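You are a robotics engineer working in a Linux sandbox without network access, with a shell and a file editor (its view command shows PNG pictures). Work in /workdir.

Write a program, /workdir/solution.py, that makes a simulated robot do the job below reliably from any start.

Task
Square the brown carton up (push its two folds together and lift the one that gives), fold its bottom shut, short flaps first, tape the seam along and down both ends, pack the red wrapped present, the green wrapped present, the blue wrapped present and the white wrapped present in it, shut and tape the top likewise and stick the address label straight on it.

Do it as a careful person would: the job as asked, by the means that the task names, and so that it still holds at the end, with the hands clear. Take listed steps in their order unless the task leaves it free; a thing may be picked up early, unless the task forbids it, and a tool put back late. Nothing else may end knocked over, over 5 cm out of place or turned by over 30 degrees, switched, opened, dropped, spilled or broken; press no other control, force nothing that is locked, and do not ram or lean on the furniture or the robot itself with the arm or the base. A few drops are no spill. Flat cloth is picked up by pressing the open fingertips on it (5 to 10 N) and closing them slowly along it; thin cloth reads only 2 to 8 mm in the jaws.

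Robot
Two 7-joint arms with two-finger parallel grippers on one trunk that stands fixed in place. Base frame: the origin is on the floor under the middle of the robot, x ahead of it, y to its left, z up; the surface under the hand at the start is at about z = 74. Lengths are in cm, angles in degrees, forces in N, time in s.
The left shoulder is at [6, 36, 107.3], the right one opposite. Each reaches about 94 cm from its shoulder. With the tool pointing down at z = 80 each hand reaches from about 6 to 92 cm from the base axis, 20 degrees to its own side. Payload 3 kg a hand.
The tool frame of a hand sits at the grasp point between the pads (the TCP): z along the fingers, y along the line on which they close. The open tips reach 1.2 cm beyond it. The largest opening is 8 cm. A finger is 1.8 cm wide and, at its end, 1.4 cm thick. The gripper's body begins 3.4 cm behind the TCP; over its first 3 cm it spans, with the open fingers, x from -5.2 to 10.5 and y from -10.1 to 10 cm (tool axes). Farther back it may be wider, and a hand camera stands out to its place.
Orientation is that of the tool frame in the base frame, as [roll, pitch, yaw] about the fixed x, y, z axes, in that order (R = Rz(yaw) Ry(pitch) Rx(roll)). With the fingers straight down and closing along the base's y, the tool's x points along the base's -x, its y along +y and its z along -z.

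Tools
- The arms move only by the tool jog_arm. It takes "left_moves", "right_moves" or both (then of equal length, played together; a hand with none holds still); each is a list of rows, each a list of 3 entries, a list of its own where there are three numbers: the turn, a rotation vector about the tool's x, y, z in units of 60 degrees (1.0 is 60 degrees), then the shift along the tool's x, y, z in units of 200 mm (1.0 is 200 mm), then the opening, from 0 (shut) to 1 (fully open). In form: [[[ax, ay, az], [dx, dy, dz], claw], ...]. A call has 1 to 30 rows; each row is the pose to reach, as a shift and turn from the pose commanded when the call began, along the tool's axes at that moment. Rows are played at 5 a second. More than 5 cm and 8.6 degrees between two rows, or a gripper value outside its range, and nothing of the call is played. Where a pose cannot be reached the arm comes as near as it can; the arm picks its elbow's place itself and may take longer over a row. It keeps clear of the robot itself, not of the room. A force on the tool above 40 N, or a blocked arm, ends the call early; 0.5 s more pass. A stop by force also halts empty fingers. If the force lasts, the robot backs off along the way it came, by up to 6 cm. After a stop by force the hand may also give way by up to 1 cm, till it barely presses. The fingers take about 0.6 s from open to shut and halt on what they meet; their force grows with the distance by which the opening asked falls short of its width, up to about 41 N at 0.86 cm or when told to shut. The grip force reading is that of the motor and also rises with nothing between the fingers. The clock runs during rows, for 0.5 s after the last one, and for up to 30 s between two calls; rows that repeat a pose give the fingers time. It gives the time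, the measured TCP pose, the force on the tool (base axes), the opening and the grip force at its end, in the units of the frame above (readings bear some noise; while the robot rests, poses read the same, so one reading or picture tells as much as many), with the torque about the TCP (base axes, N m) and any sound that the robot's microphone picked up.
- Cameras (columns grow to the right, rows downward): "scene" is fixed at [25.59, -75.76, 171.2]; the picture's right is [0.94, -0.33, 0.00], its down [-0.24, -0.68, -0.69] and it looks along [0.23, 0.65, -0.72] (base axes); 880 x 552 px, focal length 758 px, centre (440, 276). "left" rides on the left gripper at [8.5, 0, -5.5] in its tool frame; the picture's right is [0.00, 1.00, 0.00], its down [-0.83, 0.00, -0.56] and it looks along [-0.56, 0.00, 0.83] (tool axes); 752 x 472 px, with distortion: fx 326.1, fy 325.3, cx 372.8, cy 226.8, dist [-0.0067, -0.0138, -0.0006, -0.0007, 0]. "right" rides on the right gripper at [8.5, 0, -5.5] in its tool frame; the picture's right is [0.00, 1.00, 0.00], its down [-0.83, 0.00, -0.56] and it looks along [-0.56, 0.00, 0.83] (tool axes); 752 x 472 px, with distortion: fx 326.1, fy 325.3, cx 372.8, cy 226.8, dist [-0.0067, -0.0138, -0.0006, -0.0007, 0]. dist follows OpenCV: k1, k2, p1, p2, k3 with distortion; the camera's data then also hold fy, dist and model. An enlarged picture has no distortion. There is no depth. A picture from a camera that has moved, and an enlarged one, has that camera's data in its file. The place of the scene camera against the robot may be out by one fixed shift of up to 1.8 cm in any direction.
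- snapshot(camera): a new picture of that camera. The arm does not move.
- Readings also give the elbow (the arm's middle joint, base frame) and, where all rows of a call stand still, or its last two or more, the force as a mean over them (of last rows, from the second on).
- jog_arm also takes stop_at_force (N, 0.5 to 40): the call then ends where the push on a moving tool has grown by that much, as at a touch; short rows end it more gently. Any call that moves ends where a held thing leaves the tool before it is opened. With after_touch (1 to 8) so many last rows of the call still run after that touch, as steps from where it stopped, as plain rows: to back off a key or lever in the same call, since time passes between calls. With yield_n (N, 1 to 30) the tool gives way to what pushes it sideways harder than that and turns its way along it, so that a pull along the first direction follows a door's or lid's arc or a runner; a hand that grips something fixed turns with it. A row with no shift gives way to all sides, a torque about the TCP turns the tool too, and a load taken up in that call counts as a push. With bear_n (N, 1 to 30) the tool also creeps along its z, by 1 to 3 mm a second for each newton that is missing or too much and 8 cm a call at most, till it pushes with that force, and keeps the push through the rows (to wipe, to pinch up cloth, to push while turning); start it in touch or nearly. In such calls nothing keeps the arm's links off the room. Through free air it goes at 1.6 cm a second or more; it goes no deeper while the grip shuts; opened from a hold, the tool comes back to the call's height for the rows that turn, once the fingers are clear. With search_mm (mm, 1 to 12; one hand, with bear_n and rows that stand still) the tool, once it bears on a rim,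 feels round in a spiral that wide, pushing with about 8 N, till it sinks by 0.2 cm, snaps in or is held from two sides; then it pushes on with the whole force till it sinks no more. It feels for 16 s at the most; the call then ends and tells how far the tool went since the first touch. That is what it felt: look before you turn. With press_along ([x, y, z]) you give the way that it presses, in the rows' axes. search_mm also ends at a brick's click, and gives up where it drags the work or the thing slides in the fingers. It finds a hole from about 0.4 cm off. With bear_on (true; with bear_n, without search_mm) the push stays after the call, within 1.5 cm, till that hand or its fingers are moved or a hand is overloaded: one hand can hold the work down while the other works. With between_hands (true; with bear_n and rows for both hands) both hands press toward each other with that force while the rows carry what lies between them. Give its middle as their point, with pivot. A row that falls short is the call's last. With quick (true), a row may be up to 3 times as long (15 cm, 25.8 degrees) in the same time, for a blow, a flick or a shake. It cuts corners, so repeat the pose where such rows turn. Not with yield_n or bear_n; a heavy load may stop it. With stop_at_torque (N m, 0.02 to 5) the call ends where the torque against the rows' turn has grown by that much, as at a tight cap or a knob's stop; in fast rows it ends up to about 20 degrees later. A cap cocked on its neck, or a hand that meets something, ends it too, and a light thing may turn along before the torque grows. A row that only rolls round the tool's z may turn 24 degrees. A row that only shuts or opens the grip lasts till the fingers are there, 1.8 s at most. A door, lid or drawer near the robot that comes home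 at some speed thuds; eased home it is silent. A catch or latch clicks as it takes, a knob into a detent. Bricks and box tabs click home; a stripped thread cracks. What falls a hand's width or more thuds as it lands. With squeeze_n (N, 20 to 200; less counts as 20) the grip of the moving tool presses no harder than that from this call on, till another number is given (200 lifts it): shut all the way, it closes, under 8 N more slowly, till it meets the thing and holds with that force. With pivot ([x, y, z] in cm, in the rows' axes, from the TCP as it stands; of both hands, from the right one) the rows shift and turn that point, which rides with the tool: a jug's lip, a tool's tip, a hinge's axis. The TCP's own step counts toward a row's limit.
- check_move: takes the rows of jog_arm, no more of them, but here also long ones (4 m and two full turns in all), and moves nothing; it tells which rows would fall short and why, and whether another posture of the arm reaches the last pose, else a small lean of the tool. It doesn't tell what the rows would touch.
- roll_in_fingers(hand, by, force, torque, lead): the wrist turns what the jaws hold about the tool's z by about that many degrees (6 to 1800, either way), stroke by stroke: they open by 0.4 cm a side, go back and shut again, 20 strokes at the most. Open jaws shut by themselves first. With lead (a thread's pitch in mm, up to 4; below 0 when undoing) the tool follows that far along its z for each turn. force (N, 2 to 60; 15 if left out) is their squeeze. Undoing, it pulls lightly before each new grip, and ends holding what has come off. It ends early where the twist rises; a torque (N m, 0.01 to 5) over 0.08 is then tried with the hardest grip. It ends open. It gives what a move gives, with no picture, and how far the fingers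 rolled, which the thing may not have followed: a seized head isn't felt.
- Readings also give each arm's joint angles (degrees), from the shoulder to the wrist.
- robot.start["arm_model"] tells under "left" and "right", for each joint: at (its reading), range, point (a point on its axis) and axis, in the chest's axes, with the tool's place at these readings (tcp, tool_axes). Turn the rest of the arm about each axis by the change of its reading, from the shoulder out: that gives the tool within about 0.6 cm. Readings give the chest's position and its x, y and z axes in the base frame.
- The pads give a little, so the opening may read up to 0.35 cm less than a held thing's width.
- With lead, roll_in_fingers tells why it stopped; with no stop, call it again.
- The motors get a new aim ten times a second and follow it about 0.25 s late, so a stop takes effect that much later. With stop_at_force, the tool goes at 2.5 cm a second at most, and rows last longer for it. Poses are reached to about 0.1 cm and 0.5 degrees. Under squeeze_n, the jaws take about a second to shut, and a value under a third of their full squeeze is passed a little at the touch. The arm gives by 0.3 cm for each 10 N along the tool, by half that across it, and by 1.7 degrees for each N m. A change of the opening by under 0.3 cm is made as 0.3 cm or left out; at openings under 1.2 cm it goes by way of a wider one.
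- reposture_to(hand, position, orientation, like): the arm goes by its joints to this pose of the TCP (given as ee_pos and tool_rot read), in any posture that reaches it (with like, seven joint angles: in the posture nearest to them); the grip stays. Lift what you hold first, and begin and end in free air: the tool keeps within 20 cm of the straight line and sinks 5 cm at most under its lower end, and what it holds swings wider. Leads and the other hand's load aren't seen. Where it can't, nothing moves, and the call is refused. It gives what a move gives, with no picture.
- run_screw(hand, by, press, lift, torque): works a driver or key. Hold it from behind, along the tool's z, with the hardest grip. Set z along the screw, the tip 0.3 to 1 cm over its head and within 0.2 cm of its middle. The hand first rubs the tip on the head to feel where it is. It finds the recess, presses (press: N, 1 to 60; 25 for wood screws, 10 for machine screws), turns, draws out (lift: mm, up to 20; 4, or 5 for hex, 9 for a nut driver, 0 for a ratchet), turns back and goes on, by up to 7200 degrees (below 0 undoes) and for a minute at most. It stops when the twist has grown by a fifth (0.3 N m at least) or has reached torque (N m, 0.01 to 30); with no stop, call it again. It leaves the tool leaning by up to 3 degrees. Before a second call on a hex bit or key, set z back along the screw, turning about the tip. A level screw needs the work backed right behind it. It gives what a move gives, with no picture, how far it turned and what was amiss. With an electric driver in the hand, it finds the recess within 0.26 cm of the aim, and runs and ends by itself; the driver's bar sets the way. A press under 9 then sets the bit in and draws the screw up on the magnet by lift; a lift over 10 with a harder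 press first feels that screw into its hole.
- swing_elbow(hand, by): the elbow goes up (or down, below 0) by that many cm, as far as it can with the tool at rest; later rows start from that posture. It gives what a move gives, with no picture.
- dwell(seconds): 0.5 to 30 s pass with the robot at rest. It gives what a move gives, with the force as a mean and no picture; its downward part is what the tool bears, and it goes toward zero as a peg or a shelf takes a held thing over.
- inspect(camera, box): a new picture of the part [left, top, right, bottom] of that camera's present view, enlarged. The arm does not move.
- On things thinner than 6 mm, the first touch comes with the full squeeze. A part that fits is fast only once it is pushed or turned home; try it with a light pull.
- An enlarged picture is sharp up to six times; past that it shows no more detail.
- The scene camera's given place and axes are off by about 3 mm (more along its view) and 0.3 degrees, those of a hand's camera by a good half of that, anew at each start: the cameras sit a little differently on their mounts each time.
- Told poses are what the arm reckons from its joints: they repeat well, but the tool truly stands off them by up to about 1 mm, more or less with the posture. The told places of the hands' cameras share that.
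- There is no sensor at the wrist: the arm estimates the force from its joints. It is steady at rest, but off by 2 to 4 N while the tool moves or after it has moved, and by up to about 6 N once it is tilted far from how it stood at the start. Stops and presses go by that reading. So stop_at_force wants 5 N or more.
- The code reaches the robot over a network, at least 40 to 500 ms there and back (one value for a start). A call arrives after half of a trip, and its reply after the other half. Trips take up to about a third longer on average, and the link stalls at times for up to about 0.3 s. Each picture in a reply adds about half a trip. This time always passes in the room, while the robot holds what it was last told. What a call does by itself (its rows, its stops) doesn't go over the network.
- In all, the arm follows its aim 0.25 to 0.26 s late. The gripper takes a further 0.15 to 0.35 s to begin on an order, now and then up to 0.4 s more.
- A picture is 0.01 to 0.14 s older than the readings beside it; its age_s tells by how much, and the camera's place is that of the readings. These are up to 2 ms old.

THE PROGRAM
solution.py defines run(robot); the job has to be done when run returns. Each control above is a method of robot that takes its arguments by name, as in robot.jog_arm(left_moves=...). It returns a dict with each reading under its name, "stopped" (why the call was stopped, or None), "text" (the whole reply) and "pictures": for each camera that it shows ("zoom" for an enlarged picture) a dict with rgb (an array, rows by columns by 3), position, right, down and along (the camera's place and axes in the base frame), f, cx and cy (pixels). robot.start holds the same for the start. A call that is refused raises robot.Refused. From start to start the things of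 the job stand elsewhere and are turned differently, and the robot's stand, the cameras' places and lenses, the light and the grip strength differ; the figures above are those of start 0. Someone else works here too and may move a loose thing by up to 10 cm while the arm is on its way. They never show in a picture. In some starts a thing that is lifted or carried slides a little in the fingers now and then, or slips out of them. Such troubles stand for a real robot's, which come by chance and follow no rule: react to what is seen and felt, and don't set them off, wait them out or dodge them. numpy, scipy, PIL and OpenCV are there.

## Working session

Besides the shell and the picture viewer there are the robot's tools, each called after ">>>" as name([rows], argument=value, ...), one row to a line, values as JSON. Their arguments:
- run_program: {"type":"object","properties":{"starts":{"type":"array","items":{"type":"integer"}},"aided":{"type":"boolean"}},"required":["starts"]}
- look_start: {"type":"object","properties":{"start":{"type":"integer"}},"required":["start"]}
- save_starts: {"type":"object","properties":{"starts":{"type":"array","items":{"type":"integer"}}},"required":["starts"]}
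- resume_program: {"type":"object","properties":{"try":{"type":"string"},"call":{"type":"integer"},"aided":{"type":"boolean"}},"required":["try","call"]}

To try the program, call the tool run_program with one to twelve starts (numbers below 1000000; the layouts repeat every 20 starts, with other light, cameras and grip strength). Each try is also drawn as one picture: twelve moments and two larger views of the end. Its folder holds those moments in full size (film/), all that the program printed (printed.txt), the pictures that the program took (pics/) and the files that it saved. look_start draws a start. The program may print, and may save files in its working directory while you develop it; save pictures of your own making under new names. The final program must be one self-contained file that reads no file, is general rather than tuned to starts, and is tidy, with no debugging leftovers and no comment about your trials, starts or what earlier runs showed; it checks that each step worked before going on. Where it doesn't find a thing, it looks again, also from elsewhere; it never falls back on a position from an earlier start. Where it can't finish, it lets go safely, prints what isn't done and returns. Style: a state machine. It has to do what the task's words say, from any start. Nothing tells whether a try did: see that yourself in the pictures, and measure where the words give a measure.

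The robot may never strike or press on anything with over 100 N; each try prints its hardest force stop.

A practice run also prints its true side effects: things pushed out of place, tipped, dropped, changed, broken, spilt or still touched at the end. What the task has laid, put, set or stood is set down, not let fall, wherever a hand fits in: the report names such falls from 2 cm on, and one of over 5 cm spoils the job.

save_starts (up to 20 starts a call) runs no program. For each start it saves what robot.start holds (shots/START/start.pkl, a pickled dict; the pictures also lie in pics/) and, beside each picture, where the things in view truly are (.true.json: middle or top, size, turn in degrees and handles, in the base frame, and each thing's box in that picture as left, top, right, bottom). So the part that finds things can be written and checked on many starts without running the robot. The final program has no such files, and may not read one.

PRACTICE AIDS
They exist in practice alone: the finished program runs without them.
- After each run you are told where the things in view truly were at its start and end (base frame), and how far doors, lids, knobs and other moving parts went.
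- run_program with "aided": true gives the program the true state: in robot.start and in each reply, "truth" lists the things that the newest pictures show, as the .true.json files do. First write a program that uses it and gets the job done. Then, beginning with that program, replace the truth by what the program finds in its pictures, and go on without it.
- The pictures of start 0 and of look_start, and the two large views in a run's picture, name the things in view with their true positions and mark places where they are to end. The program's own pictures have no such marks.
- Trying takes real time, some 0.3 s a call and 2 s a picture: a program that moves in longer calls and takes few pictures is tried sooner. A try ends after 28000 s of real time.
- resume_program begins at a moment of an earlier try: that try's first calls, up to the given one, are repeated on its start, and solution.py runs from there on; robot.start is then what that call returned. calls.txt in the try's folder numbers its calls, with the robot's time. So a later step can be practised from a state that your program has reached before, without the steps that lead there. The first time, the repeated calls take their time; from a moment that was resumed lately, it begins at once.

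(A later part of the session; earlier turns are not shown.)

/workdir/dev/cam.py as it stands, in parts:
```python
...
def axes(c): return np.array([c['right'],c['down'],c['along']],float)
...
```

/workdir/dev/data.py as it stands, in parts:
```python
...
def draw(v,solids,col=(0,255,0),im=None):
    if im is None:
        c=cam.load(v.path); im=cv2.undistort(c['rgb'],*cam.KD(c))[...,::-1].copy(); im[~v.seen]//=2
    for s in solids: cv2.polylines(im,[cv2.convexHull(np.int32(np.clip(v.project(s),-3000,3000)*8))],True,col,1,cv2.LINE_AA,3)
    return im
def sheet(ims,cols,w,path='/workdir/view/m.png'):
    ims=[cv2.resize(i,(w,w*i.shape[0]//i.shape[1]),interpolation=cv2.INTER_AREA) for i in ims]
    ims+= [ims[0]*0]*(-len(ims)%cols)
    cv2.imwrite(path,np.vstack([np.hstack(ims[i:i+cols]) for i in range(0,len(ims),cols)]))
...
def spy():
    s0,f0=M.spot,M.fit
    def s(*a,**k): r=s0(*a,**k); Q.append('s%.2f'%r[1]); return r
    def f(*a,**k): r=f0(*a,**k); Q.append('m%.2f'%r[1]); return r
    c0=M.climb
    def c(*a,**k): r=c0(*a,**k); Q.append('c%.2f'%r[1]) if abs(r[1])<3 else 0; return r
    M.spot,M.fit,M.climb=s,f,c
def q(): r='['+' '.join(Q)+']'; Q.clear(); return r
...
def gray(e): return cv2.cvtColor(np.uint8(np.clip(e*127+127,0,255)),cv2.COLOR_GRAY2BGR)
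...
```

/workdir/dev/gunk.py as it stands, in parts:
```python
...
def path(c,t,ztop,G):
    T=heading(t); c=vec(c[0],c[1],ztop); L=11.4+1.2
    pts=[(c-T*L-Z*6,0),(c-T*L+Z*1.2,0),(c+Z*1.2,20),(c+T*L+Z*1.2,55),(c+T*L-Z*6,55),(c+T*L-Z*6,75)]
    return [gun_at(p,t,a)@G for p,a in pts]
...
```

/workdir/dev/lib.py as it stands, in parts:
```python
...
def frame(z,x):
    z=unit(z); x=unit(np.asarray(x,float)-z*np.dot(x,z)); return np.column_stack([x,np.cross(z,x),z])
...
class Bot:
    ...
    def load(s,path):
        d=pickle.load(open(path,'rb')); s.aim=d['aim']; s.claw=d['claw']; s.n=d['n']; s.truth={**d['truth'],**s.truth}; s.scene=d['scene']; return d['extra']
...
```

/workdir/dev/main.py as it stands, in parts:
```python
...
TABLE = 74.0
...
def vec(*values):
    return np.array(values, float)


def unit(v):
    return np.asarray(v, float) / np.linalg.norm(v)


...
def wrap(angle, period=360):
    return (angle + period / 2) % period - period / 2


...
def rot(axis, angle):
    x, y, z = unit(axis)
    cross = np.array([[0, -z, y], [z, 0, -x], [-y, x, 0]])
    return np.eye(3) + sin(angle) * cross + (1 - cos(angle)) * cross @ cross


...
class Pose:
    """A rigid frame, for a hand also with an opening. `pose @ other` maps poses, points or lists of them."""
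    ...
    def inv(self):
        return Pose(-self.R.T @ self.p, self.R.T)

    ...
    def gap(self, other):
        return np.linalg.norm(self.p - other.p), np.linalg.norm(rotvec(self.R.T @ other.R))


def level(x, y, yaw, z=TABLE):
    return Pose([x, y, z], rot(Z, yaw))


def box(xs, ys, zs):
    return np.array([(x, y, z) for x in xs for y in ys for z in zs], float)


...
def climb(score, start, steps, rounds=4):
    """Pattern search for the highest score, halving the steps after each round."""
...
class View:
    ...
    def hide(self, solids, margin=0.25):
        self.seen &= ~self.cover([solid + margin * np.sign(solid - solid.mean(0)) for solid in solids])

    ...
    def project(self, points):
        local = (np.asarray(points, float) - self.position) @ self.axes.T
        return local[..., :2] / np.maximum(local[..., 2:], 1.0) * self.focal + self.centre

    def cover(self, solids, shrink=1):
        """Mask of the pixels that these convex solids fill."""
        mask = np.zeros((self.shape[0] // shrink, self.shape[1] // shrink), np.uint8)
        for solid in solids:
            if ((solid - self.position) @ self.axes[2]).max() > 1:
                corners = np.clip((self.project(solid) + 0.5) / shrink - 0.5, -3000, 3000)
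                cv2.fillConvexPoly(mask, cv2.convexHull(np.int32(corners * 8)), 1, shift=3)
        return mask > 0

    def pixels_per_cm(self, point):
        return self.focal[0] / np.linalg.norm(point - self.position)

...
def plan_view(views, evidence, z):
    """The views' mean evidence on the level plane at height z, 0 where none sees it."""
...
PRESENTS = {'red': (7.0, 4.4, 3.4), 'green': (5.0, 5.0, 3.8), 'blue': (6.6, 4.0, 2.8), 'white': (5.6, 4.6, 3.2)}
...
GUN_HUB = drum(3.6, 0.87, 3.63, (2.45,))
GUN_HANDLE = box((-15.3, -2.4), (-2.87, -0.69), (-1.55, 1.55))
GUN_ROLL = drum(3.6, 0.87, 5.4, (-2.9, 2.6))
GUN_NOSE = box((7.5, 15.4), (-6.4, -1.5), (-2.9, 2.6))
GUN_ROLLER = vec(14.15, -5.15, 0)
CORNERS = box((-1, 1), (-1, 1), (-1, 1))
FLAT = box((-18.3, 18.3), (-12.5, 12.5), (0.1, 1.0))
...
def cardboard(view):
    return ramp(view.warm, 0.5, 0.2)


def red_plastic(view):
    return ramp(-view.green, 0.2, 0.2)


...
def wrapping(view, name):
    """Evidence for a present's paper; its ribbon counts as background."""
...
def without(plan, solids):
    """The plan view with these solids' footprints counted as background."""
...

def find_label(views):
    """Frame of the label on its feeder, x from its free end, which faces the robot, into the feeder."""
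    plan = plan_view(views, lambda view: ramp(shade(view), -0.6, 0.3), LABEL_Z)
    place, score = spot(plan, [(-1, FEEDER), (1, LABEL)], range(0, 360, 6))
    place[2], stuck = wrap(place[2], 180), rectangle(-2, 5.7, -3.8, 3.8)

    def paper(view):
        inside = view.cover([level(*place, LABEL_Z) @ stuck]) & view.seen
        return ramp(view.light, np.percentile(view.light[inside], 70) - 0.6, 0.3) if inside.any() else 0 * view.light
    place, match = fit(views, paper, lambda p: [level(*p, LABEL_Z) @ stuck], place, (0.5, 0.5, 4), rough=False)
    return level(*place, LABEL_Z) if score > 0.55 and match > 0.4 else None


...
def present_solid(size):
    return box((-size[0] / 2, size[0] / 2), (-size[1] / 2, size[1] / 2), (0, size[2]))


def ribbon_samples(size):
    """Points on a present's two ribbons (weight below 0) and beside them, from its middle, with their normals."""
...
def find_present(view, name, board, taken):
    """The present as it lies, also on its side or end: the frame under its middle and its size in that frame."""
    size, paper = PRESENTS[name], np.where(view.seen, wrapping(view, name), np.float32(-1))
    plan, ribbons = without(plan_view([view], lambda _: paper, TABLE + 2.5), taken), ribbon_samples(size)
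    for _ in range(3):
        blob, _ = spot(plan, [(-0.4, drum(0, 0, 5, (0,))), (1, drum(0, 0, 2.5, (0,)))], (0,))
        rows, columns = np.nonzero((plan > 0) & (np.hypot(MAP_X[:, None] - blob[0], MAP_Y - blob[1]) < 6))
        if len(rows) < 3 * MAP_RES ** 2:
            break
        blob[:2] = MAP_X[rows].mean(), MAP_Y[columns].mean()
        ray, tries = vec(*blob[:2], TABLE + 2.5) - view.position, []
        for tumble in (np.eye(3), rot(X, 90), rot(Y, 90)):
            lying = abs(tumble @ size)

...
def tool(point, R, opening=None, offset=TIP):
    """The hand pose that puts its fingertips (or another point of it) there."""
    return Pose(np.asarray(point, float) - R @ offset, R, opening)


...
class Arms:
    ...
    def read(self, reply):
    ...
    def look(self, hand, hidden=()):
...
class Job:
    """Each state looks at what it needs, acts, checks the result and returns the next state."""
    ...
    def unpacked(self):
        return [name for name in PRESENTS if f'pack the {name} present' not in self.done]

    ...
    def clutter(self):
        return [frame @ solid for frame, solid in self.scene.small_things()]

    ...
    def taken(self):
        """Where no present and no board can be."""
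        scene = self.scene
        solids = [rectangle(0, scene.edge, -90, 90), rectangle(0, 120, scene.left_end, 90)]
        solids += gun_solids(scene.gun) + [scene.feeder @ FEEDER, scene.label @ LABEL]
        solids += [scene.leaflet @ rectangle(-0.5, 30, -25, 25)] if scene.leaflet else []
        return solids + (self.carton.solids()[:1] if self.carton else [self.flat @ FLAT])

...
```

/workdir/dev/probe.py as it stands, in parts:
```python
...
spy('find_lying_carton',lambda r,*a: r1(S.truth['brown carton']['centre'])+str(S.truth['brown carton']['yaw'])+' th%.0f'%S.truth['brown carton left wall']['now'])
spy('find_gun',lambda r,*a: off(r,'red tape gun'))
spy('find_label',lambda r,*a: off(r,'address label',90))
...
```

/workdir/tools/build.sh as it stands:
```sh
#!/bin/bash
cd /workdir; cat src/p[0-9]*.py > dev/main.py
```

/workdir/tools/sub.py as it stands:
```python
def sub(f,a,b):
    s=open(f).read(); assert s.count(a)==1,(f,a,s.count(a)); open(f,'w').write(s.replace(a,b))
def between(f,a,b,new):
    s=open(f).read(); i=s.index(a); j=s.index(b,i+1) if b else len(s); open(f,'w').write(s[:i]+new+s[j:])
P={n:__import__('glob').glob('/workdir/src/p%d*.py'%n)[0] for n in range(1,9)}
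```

```bash
cd /workdir; cat > /tmp/ed.py <<'E'
from sub import *
sub(P[3],'''    plan, ribbons = without(plan_view([view], lambda _: paper, TABLE + 2.5), taken), ribbon_samples(size)''',
'''    plan, ribbons = without(plan_view([view], lambda _: paper + 1, TABLE + 2.5) - 1, taken), ribbon_samples(size)''')
E
cat > tools/ed.sh <<'E'
#!/bin/bash
cd /workdir/tools && python3 -c "import sys; sys.path.insert(0,'.'); exec(open('/tmp/ed.py').read())" && bash build.sh
E
chmod +x tools/ed.sh; tools/ed.sh
cat > dev/pres.py <<'E'
"""offline test of find_present on the looks of recent runs"""
import sys; sys.path.insert(0,'/workdir/dev')
from data import *
import main as M
from main import *
def cases(pattern,names=PRESENTS):
    for run in sorted(glob.glob('/workdir/runs/'+pattern)):
        log=open(run+'/log.txt').read()
        st=sorted((int(os.path.basename(f).split('_')[1]),f) for f in glob.glob(run+'/state_*.pkl'))
        for n in [int(m) for m in re.findall(r'#(\d+) snapshot left (?:reach_for|overview:\d+ survey)',log)]:
            f=[f for k,f in st if k<n and k>0] or [st[1][1]]
            d=pickle.load(open(f[-1],'rb')); job=Job.__new__(Job); job.__dict__.update(d['job'])
            v=look(run,n)
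            if v is None or not job.scene.gun: continue
            for name in job.unpacked():
                t=v.truth.get('wrapped present%.1f'%PRESENTS[name][0])
                if not t or name not in names or t['tilt']>5: continue
                F=level(*t['centre'][:2],t['yaw'],t['centre'][2]-PRESENTS[name][2]/2); S=F@present_solid(PRESENTS[name])
                uv=v.project(S); m=v.cover([S])
                if uv.min()<3 or (uv>(749,469)).any() or (m&~v.seen).sum()>0.03*m.sum(): continue
                yield run[-3:]+'#%d'%n,v,name,F,job
if __name__=='__main__':
    spy(); N=Counter(); bad=[]
    for tag,v,name,F,job in cases(sys.argv[1],sys.argv[2].split(',')):
        r=find_present(v,name,job.scene.board,job.taken()); s=q(); N[name]+=1
        if r is None or r.frame.gap(F)[0]>0.6 or abs(wrap(r.frame.yaw-F.yaw,90))>4 or not np.allclose(r.size,PRESENTS[name]):
            bad.append((tag,name)); print(tag,name,'h%.0f'%(v.position[2]-74),r and ((r.frame.p-F.p).round(1),r.size),s[:60])
    print(N,len(bad)); pickle.dump(bad,open('/tmp/bad.pkl','wb'))
E
time python3 dev/pres.py '061_*' white
```

```text
115#167 white h25 None [s0.68 c0.25 c0.17 c0.25 c0.29 c0.20 c0.28 c0.20 c0.19 c0.18
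115#175 white h25 None [s0.67 c0.20 c0.21 c0.25 c0.22 c0.22 c0.25 c0.22 c0.21 c0.20
115#184 white h25 None [s0.65 c0.16 c0.17 c0.17 c0.18 c0.18 c0.18 c0.18 c0.19 c0.20
115#193 white h25 None [s0.67 c0.19 c0.15 c0.21 c0.16 c0.14 c0.15 c0.13 c0.14 c0.20
115#202 white h25 None [s0.65 c0.22 c0.21 c0.16 c0.28 c0.28 c0.27 c0.22 c0.16 c0.21
115#210 white h25 None [s0.69 c0.23 c0.16 c0.23 c0.22 c0.20 c0.27 c0.17 c0.18 c0.21
115#219 white h25 None [s0.65 c0.17 c0.16 c0.17 c0.19 c0.24 c0.18 c0.17 c0.19 c0.20
115#228 white h25 None [s0.66 c0.17 c0.15 c0.17 c0.16 c0.20 c0.15 c0.13 c0.15 c0.13
115#237 white h25 None [s0.67 c0.15 c0.18 c0.24 c0.19 c0.20 c0.29 c0.20 c0.23 c0.23
115#245 white h25 None [s0.67 c0.23 c0.18 c0.23 c0.29 c0.18 c0.22 c0.20 c0.19 c0.21
115#254 white h25 None [s0.64 c0.15 c0.17 c0.17 c0.19 c0.19 c0.25 c0.17 c0.16 c0.19
115#263 white h25 None [s0.67 c0.18 c0.20 c0.21 c0.15 c0.16 c0.21 c0.12 c0.16 c0.16
116#219 white h14 (array([-0.7,  0.2, -0. ]), array([5.6, 4.6, 3.2])) [s0.49 c0.11 c0.16 c0.15 c0.13 c0.12 c0.14 c0.12 c0.10 c0.11
118#184 white h21 None [s0.71 c0.22 c0.22 c0.22 c0.19 c0.21 c0.20 c0.22 c0.22 c0.22
121#156 white h24 None [s0.57 c0.23 c0.26 c0.26 c0.24 c0.30 c0.27 c0.29 c0.29 c0.29
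121#217 white h23 None [s0.82 c0.16 c0.17 c0.21 c0.15 c0.15 c0.21 c0.14 c0.15 c0.15
121#219 white h31 None [s0.59 c0.18 c0.19 c0.18 c0.17 c0.16 c0.14 c0.17 c0.18 c0.18
123#5 white h54 None [s0.65 c0.11 c0.20 c0.16 c0.12 c0.21 c0.16 c0.13 c0.15 c0.15
123#195 white h31 None [s0.56 c0.23 c0.22 c0.22 c0.23 c0.22 c0.23 c0.22 c0.22 c0.22
124#212 white h21 None [s0.69 c0.24 c0.24 c0.24 c0.23 c0.23 c0.24 c0.17 c0.17 c0.17
124#217 white h30 None [s0.61 c0.19 c0.31 c0.21 c0.19 c0.19 c0.19 c0.15 c0.14 c0.20
Counter({'white': 79}) 21
real	0m27.732s
user	0m27.702s
sys	0m0.613s
```

```bash
cd /workdir; cat > /tmp/pv.py <<'E'
import sys; sys.path.insert(0,'/workdir/dev')
from data import *
from main import *
ims=[]
for run,n in (('115',167),('121',217),('124',212)):
    name='white'; v=look('/workdir/runs/061_start'+run,n)
    t=v.truth['wrapped present%.1f'%PRESENTS[name][0]]
    S=level(*t['centre'][:2],t['yaw'],74.8)@present_solid(PRESENTS[name])
    ims+=[draw(v,[S]),gray(wrapping(v,name)*v.seen)]
sheet(ims,2,520)
E
python3 /tmp/pv.py
```

```text
(no output)
```

View /workdir/view/m.png

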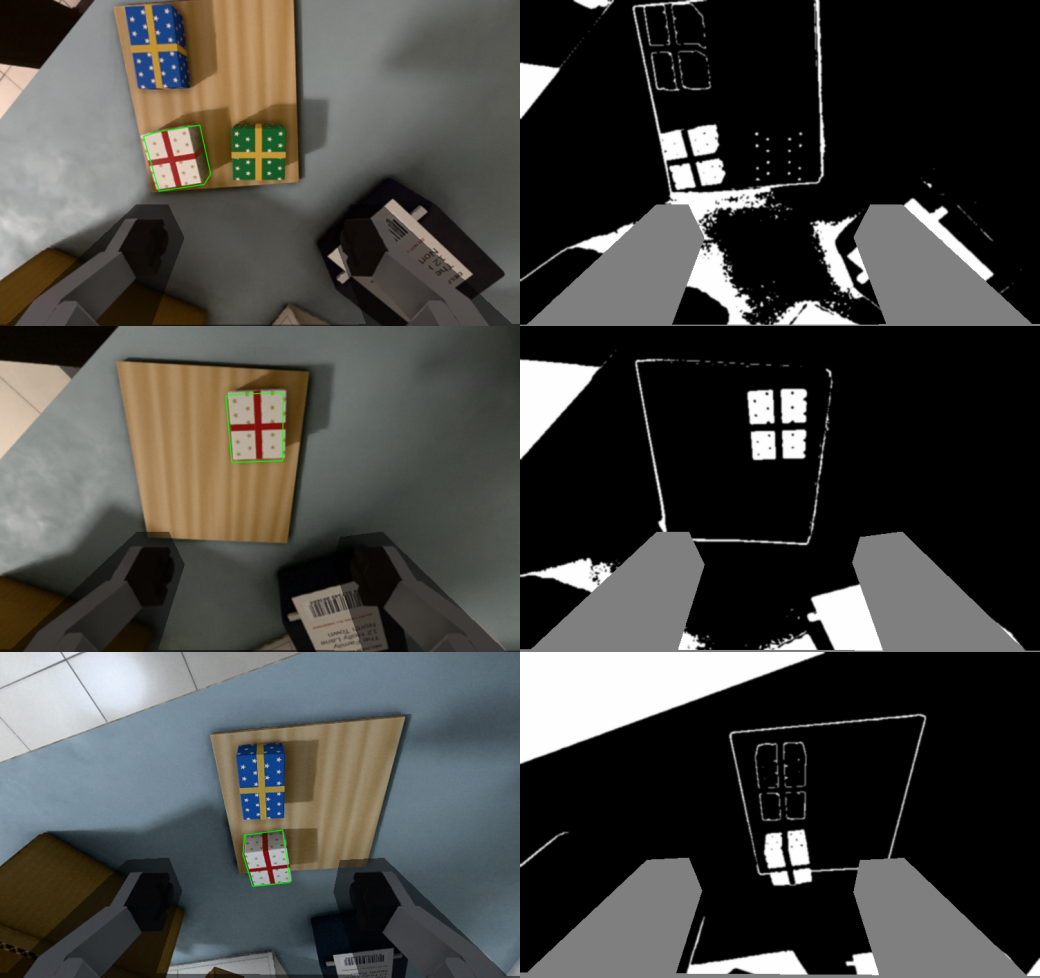

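```bash
cd /workdir; cat > /tmp/ed.py <<'E'
from sub import *
sub(P[3],'''    for _ in range(3):
        blob, _''','''    if name == 'white':
        red_ribbon = plan_view([view], lambda _: wrapping(view, 'red'), TABLE + 2.5) > 0
        plan[cv2.dilate(np.uint8(red_ribbon), np.ones((5 * MAP_RES,) * 2)) == 0] = -1
    for _ in range(3):
        blob, _''')
E
tools/ed.sh; time python3 dev/pres.py '06[01]_*' white,red,green,blue
```

```text
109#187 white h25 (array([-0.3,  0.4, -0. ]), array([5.6, 3.2, 4.6])) [s0.44 c0.36 c0.29 c0.36 c0.23 c0.49 c0.28 c0.22 c0.31 c0.31
115#210 white h25 None [s0.54 c0.20 c0.25 c0.28 c0.30 c0.23 c0.22 c0.28 c0.28 c0.20
116#219 white h14 (array([-0.7,  0.2, -0. ]), array([5.6, 4.6, 3.2])) [s0.47 c0.82 c0.49 c0.82]
Counter({'white': 123, 'blue': 101, 'green': 100, 'red': 60}) 3
real	0m44.833s
user	0m44.982s
sys	0m1.316s
```

```bash
cd /workdir; cat > /tmp/pv.py <<'E'
import sys; sys.path.insert(0,'/workdir/dev')
from data import *
from main import *
ims=[]
def crop(run,n,c,r=22):
    v=look('/workdir/runs/061_start'+run,n); im=draw(v,[]); u=v.project(vec(*c)); R=int(r*v.pixels_per_cm(vec(*c)))
    im=cv2.getRectSubPix(im,(2*R,2*R),tuple(map(float,u))); return cv2.resize(im,(400,400))
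n120=[int(m) for m in re.findall(r'#(\d+) snapshot right take_gun',open('/workdir/runs/061_start120/log.txt').read())]
n121=[int(m) for m in re.findall(r'#(\d+) snapshot right overview',open('/workdir/runs/061_start121/log.txt').read())]
ims=[crop('120',n120[0],(58.5,-38,77),18),crop('120',339,(67.3,-31,77)),crop('122',134,(59.7,-38.9,77)),crop('121',n121[-3],(53.6,-29.2,82)),crop('121',n121[-1],(53.6,-29.2,82)),crop('123',326,(78,-25,78),25)]
sheet(ims,3,400)
E
python3 /tmp/pv.py
```

```text
(no output)
```

View /workdir/view/m.png

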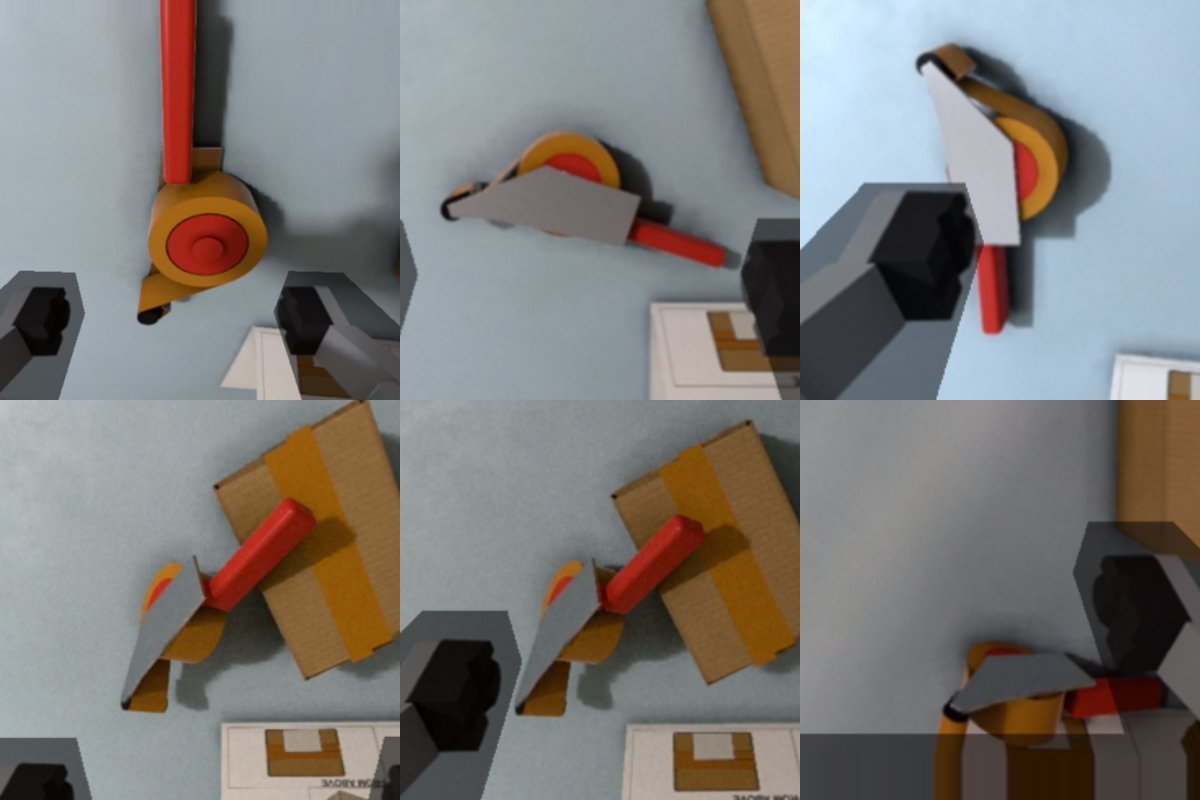

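```bash
cd /workdir
cat > /tmp/pv.py <<'E'
import sys; sys.path.insert(0,'/workdir/dev')
from data import *
from main import *
ims=[]
def rect(run,n,F,z):
    v=look('/workdir/runs/061_start'+run,n); im=draw(v,[])
    g=np.stack(np.meshgrid(np.arange(-17,17,0.04),np.arange(8,-8,-0.04),[z]),-1)[:,:,0]
    o=cv2.remap(im,np.float32(v.project(F@g)),None,cv2.INTER_CUBIC)
    for x in range(-16,17,2): cv2.line(o,(int((x+17)*25),0),(int((x+17)*25),400),(255,255,255) if x else (0,0,0),1); cv2.putText(o,str(x),(int((x+17)*25)+2,12),0,0.4,(0,0,0))
    for y in range(-6,7,2): cv2.line(o,(0,int((8-y)*25)),(850,int((8-y)*25)),(255,255,255) if y else (0,0,0),1); cv2.putText(o,str(y),(2,int((8-y)*25)-2),0,0.4,(0,0,0))
    print(v.truth.get('red tape gun'),v.position); return o
F=Pose([67.4,-31.1,76.7],rot(Z,-109)@rot(X,176))
ims=[rect('120',339,F,-2.8)]
n120=[int(m) for m in re.findall(r'#(\d+) snapshot right take_gun',open('/workdir/runs/061_start120/log.txt').read())]
ims+=[rect('120',n120[0],level(58.5,-38,10,76.9),2.45)]
sheet(ims,1,850)
E
python3 /tmp/pv.py
```

```text
{'name': 'red tape gun', 'centre': [67.4, -31.1, 76.7], 'size': [30.7, 12.5, 5.8], 'yaw': -109.0, 'tilt': 176, 'foot_top_z': [72.8, 80.7], 'handles': [[72.0, -22.8, 76.1]]} [ 55.95 -34.2  127.91]
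{'name': 'red tape gun', 'centre': [58.5, -38.0, 76.9], 'size': [30.7, 12.5, 5.8], 'yaw': 10.0, 'tilt': 0, 'foot_top_z': [74.0, 79.8], 'handles': [[49.6, -41.3, 76.9]]} [ 45.52 -42.35  98.39]
```

View /workdir/view/m.png

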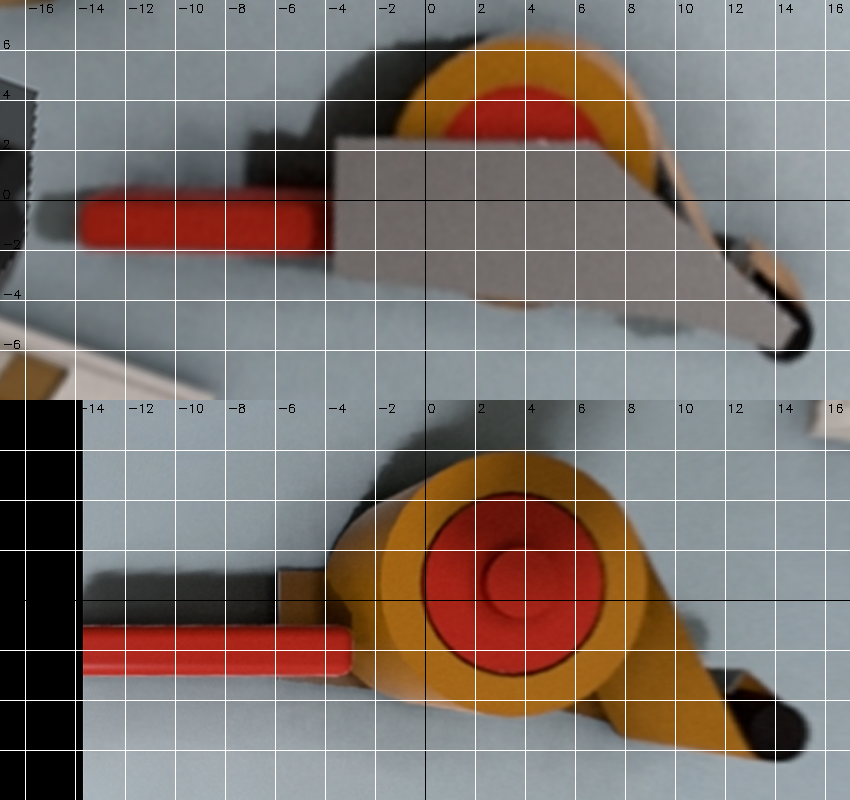

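```bash
cd /workdir; cat > /tmp/ed.py <<'E'
from sub import *
sub(P[3],'''GUN_ROLLER = vec(14.15, -5.15, 0)
''','''GUN_PLATE = np.array([(x, y, -2.75) for x, y in ((-3.6, -2.9), (-3.6, 2.45), (6.5, 2.35), (15, -4.9), (14.3, -6))])
GUN_ROLLER = vec(14.15, -5.15, 0)
''')
sub(P[3],'''def find_label(views):''','''def red_ray(view):
    """Direction to the middle of what is red in the picture, None if there is too little for the gun."""
    rows, columns = np.nonzero(cv2.erode(np.uint8((red_plastic(view) > 0.5) & view.seen), np.ones((3, 3))))
    if len(rows) < 150:
        return None
    return unit(np.append((vec(np.median(columns), np.median(rows)) - view.centre) / view.focal, 1) @ view.axes)


def fit_gun(views, pose_of, starts, steps):
    """The best of the poses pose_of(start, params), and the share of the red in the pictures that it explains."""
    maps = []
    for view in views:
        red, warm = red_plastic(view), cardboard(view)
        layers = np.dstack([0 * red, np.maximum(red, np.minimum(warm, -0.3)), 0.3 * np.minimum(warm, -red)])
        maps.append(cv2.resize(layers * view.seen[..., None], None, fx=0.5, fy=0.5, interpolation=cv2.INTER_AREA))

    def score(pose):
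        total = 0
        for view, layers in zip(views, maps):
            eye, painted = pose.inv() @ view.position, np.zeros(layers.shape[:2], np.uint8)
            parts = [(GUN_ROLL, 2), (GUN_HUB * (1, 1, np.sign(eye[2])), 1)]
            parts.insert(2 if eye[0] < -2 else 0, (GUN_HANDLE, 1))
            parts.insert(0 if eye[2] > 0 else 3, (GUN_PLATE, 0))
            for solid, layer in parts:
                view.paint(painted, pose @ solid, layer)
            total += sum(layers[..., layer][painted == layer].sum() for layer in (1, 2))
        return total
    zero = np.zeros(len(steps))
    tries = [(*climb(lambda p: score(pose_of(start, p)), zero, steps, 3), start)
             for start in sorted(starts, key=lambda start: score(pose_of(start, zero)))[-8:]]
    params, _, start = max(tries, key=lambda result: result[1])
    params, best = climb(lambda p: score(pose_of(start, p)), params, np.divide(steps, 2))
    return pose_of(start, params), best / sum(np.maximum(layers[..., 1], 0).sum() + 1 for layers in maps)


def find_fallen_gun(views, guess=None):
    """The pose of a gun that may lie on either side or lean on something."""
    rays = [(view.position, ray) for view in views if (ray := red_ray(view)) is not None]
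    if len(rays) < 2:
        return None
    across = [np.eye(3) - np.outer(ray, ray) for _, ray in rays]
    middle = np.linalg.solve(sum(across), sum(a @ eye for a, (eye, _) in zip(across, rays)))
    starts = [guess] if guess else [
        tool(middle, rot(Z, yaw) @ rot(Y, pitch) @ rot(X, roll), offset=vec(x, -1, 0)) for x in (-8, -2)
        for yaw, pitch, roll in box(range(0, 360, 20), (-30, 0, 30, 60), range(0, 360, 45))]

    def pose_of(start, p):
        return start @ tool(p[:3] - 4 * X, Rotation.from_rotvec(np.radians(p[3:])).as_matrix(), offset=-4 * X)
    gun, match = fit_gun(views, pose_of, starts, (2, 2, 2, 20, 10, 10))
    return gun if match > 0.6 else None


def find_label(views):''')
between(P[2],'''    def cover(self, solids, shrink=1):''','''    def pixels_per_cm''','''    def paint(self, image, solid, value):
        """Fill in this convex solid on an image of the view, which may be smaller than the picture."""
        if ((solid - self.position) @ self.axes[2]).max() > 1:
            corners = np.clip((self.project(solid) + 0.5) * len(image) / self.shape[0] - 0.5, -3000, 3000)
            cv2.fillConvexPoly(image, cv2.convexHull(np.int32(corners * 8)), value, shift=3)

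    def cover(self, solids, shrink=1):
        """Mask of the pixels that these convex solids fill."""
        mask = np.zeros((self.shape[0] // shrink, self.shape[1] // shrink), np.uint8)
        for solid in solids:
            self.paint(mask, solid, 1)
        return mask > 0

''')
E
tools/ed.sh
cat > /tmp/g1.py <<'E'
import sys,time; sys.path.insert(0,'/workdir/dev')
from data import *
from main import *
import main as M
f0=M.fit_gun
def f(*a): r=f0(*a); print('match %.2f'%r[1],end=' '); return r
M.fit_gun=f
ims=[]
for s in ('120','121','122','123'):
    run='/workdir/runs/061_start'+s
    d=pickle.load(open(sorted(glob.glob(run+'/state_*'),key=os.path.getmtime)[-1],'rb')); job=Job.__new__(Job); job.__dict__.update(d['job'])
    ns=[int(m) for m in re.findall(r'#(\d+) snapshot \w+ overview:\d+ <genexpr>',open(run+'/log.txt').read())][:6]
    V=[look(run,n) for n in ns]
    for v in V: v.hide(job.clutter())
    V=[v for v in V if red_ray(v) is not None]; t=time.time()
    g=find_fallen_gun(V); print(s,len(V),g and (g.p.round(1),round(g.yaw),round(np.degrees(np.arccos(g.R[2,2])))),[(v.truth.get('red tape gun') or {}).get(k) for k in('centre','yaw','tilt') for v in V[-1:]],'%.1fs'%(time.time()-t))
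    if g:
        v=V[-1]; im=draw(v,[g@x for x in (GUN_HANDLE,GUN_ROLL,GUN_PLATE)]); ims.append(cv2.resize(cv2.getRectSubPix(im,(260,260),tuple(map(float,v.project(g.p)))),(320,320)))
sheet(ims,4,320)
E
python3 /tmp/g1.py
```

```text
match 0.99 120 6 (array([ 67.5, -31.3,  76.7]), -108, 174) [None, None, None] 3.6s
match 1.10 121 6 (array([ 53.9, -29.2,  82.2]), -40, 122) [None, None, None] 2.1s
match 1.01 122 6 (array([ 59.1, -38.5,  78. ]), -180, 174) [None, None, None] 2.3s
match 0.17 123 6 None [None, None, None] 3.1s
```

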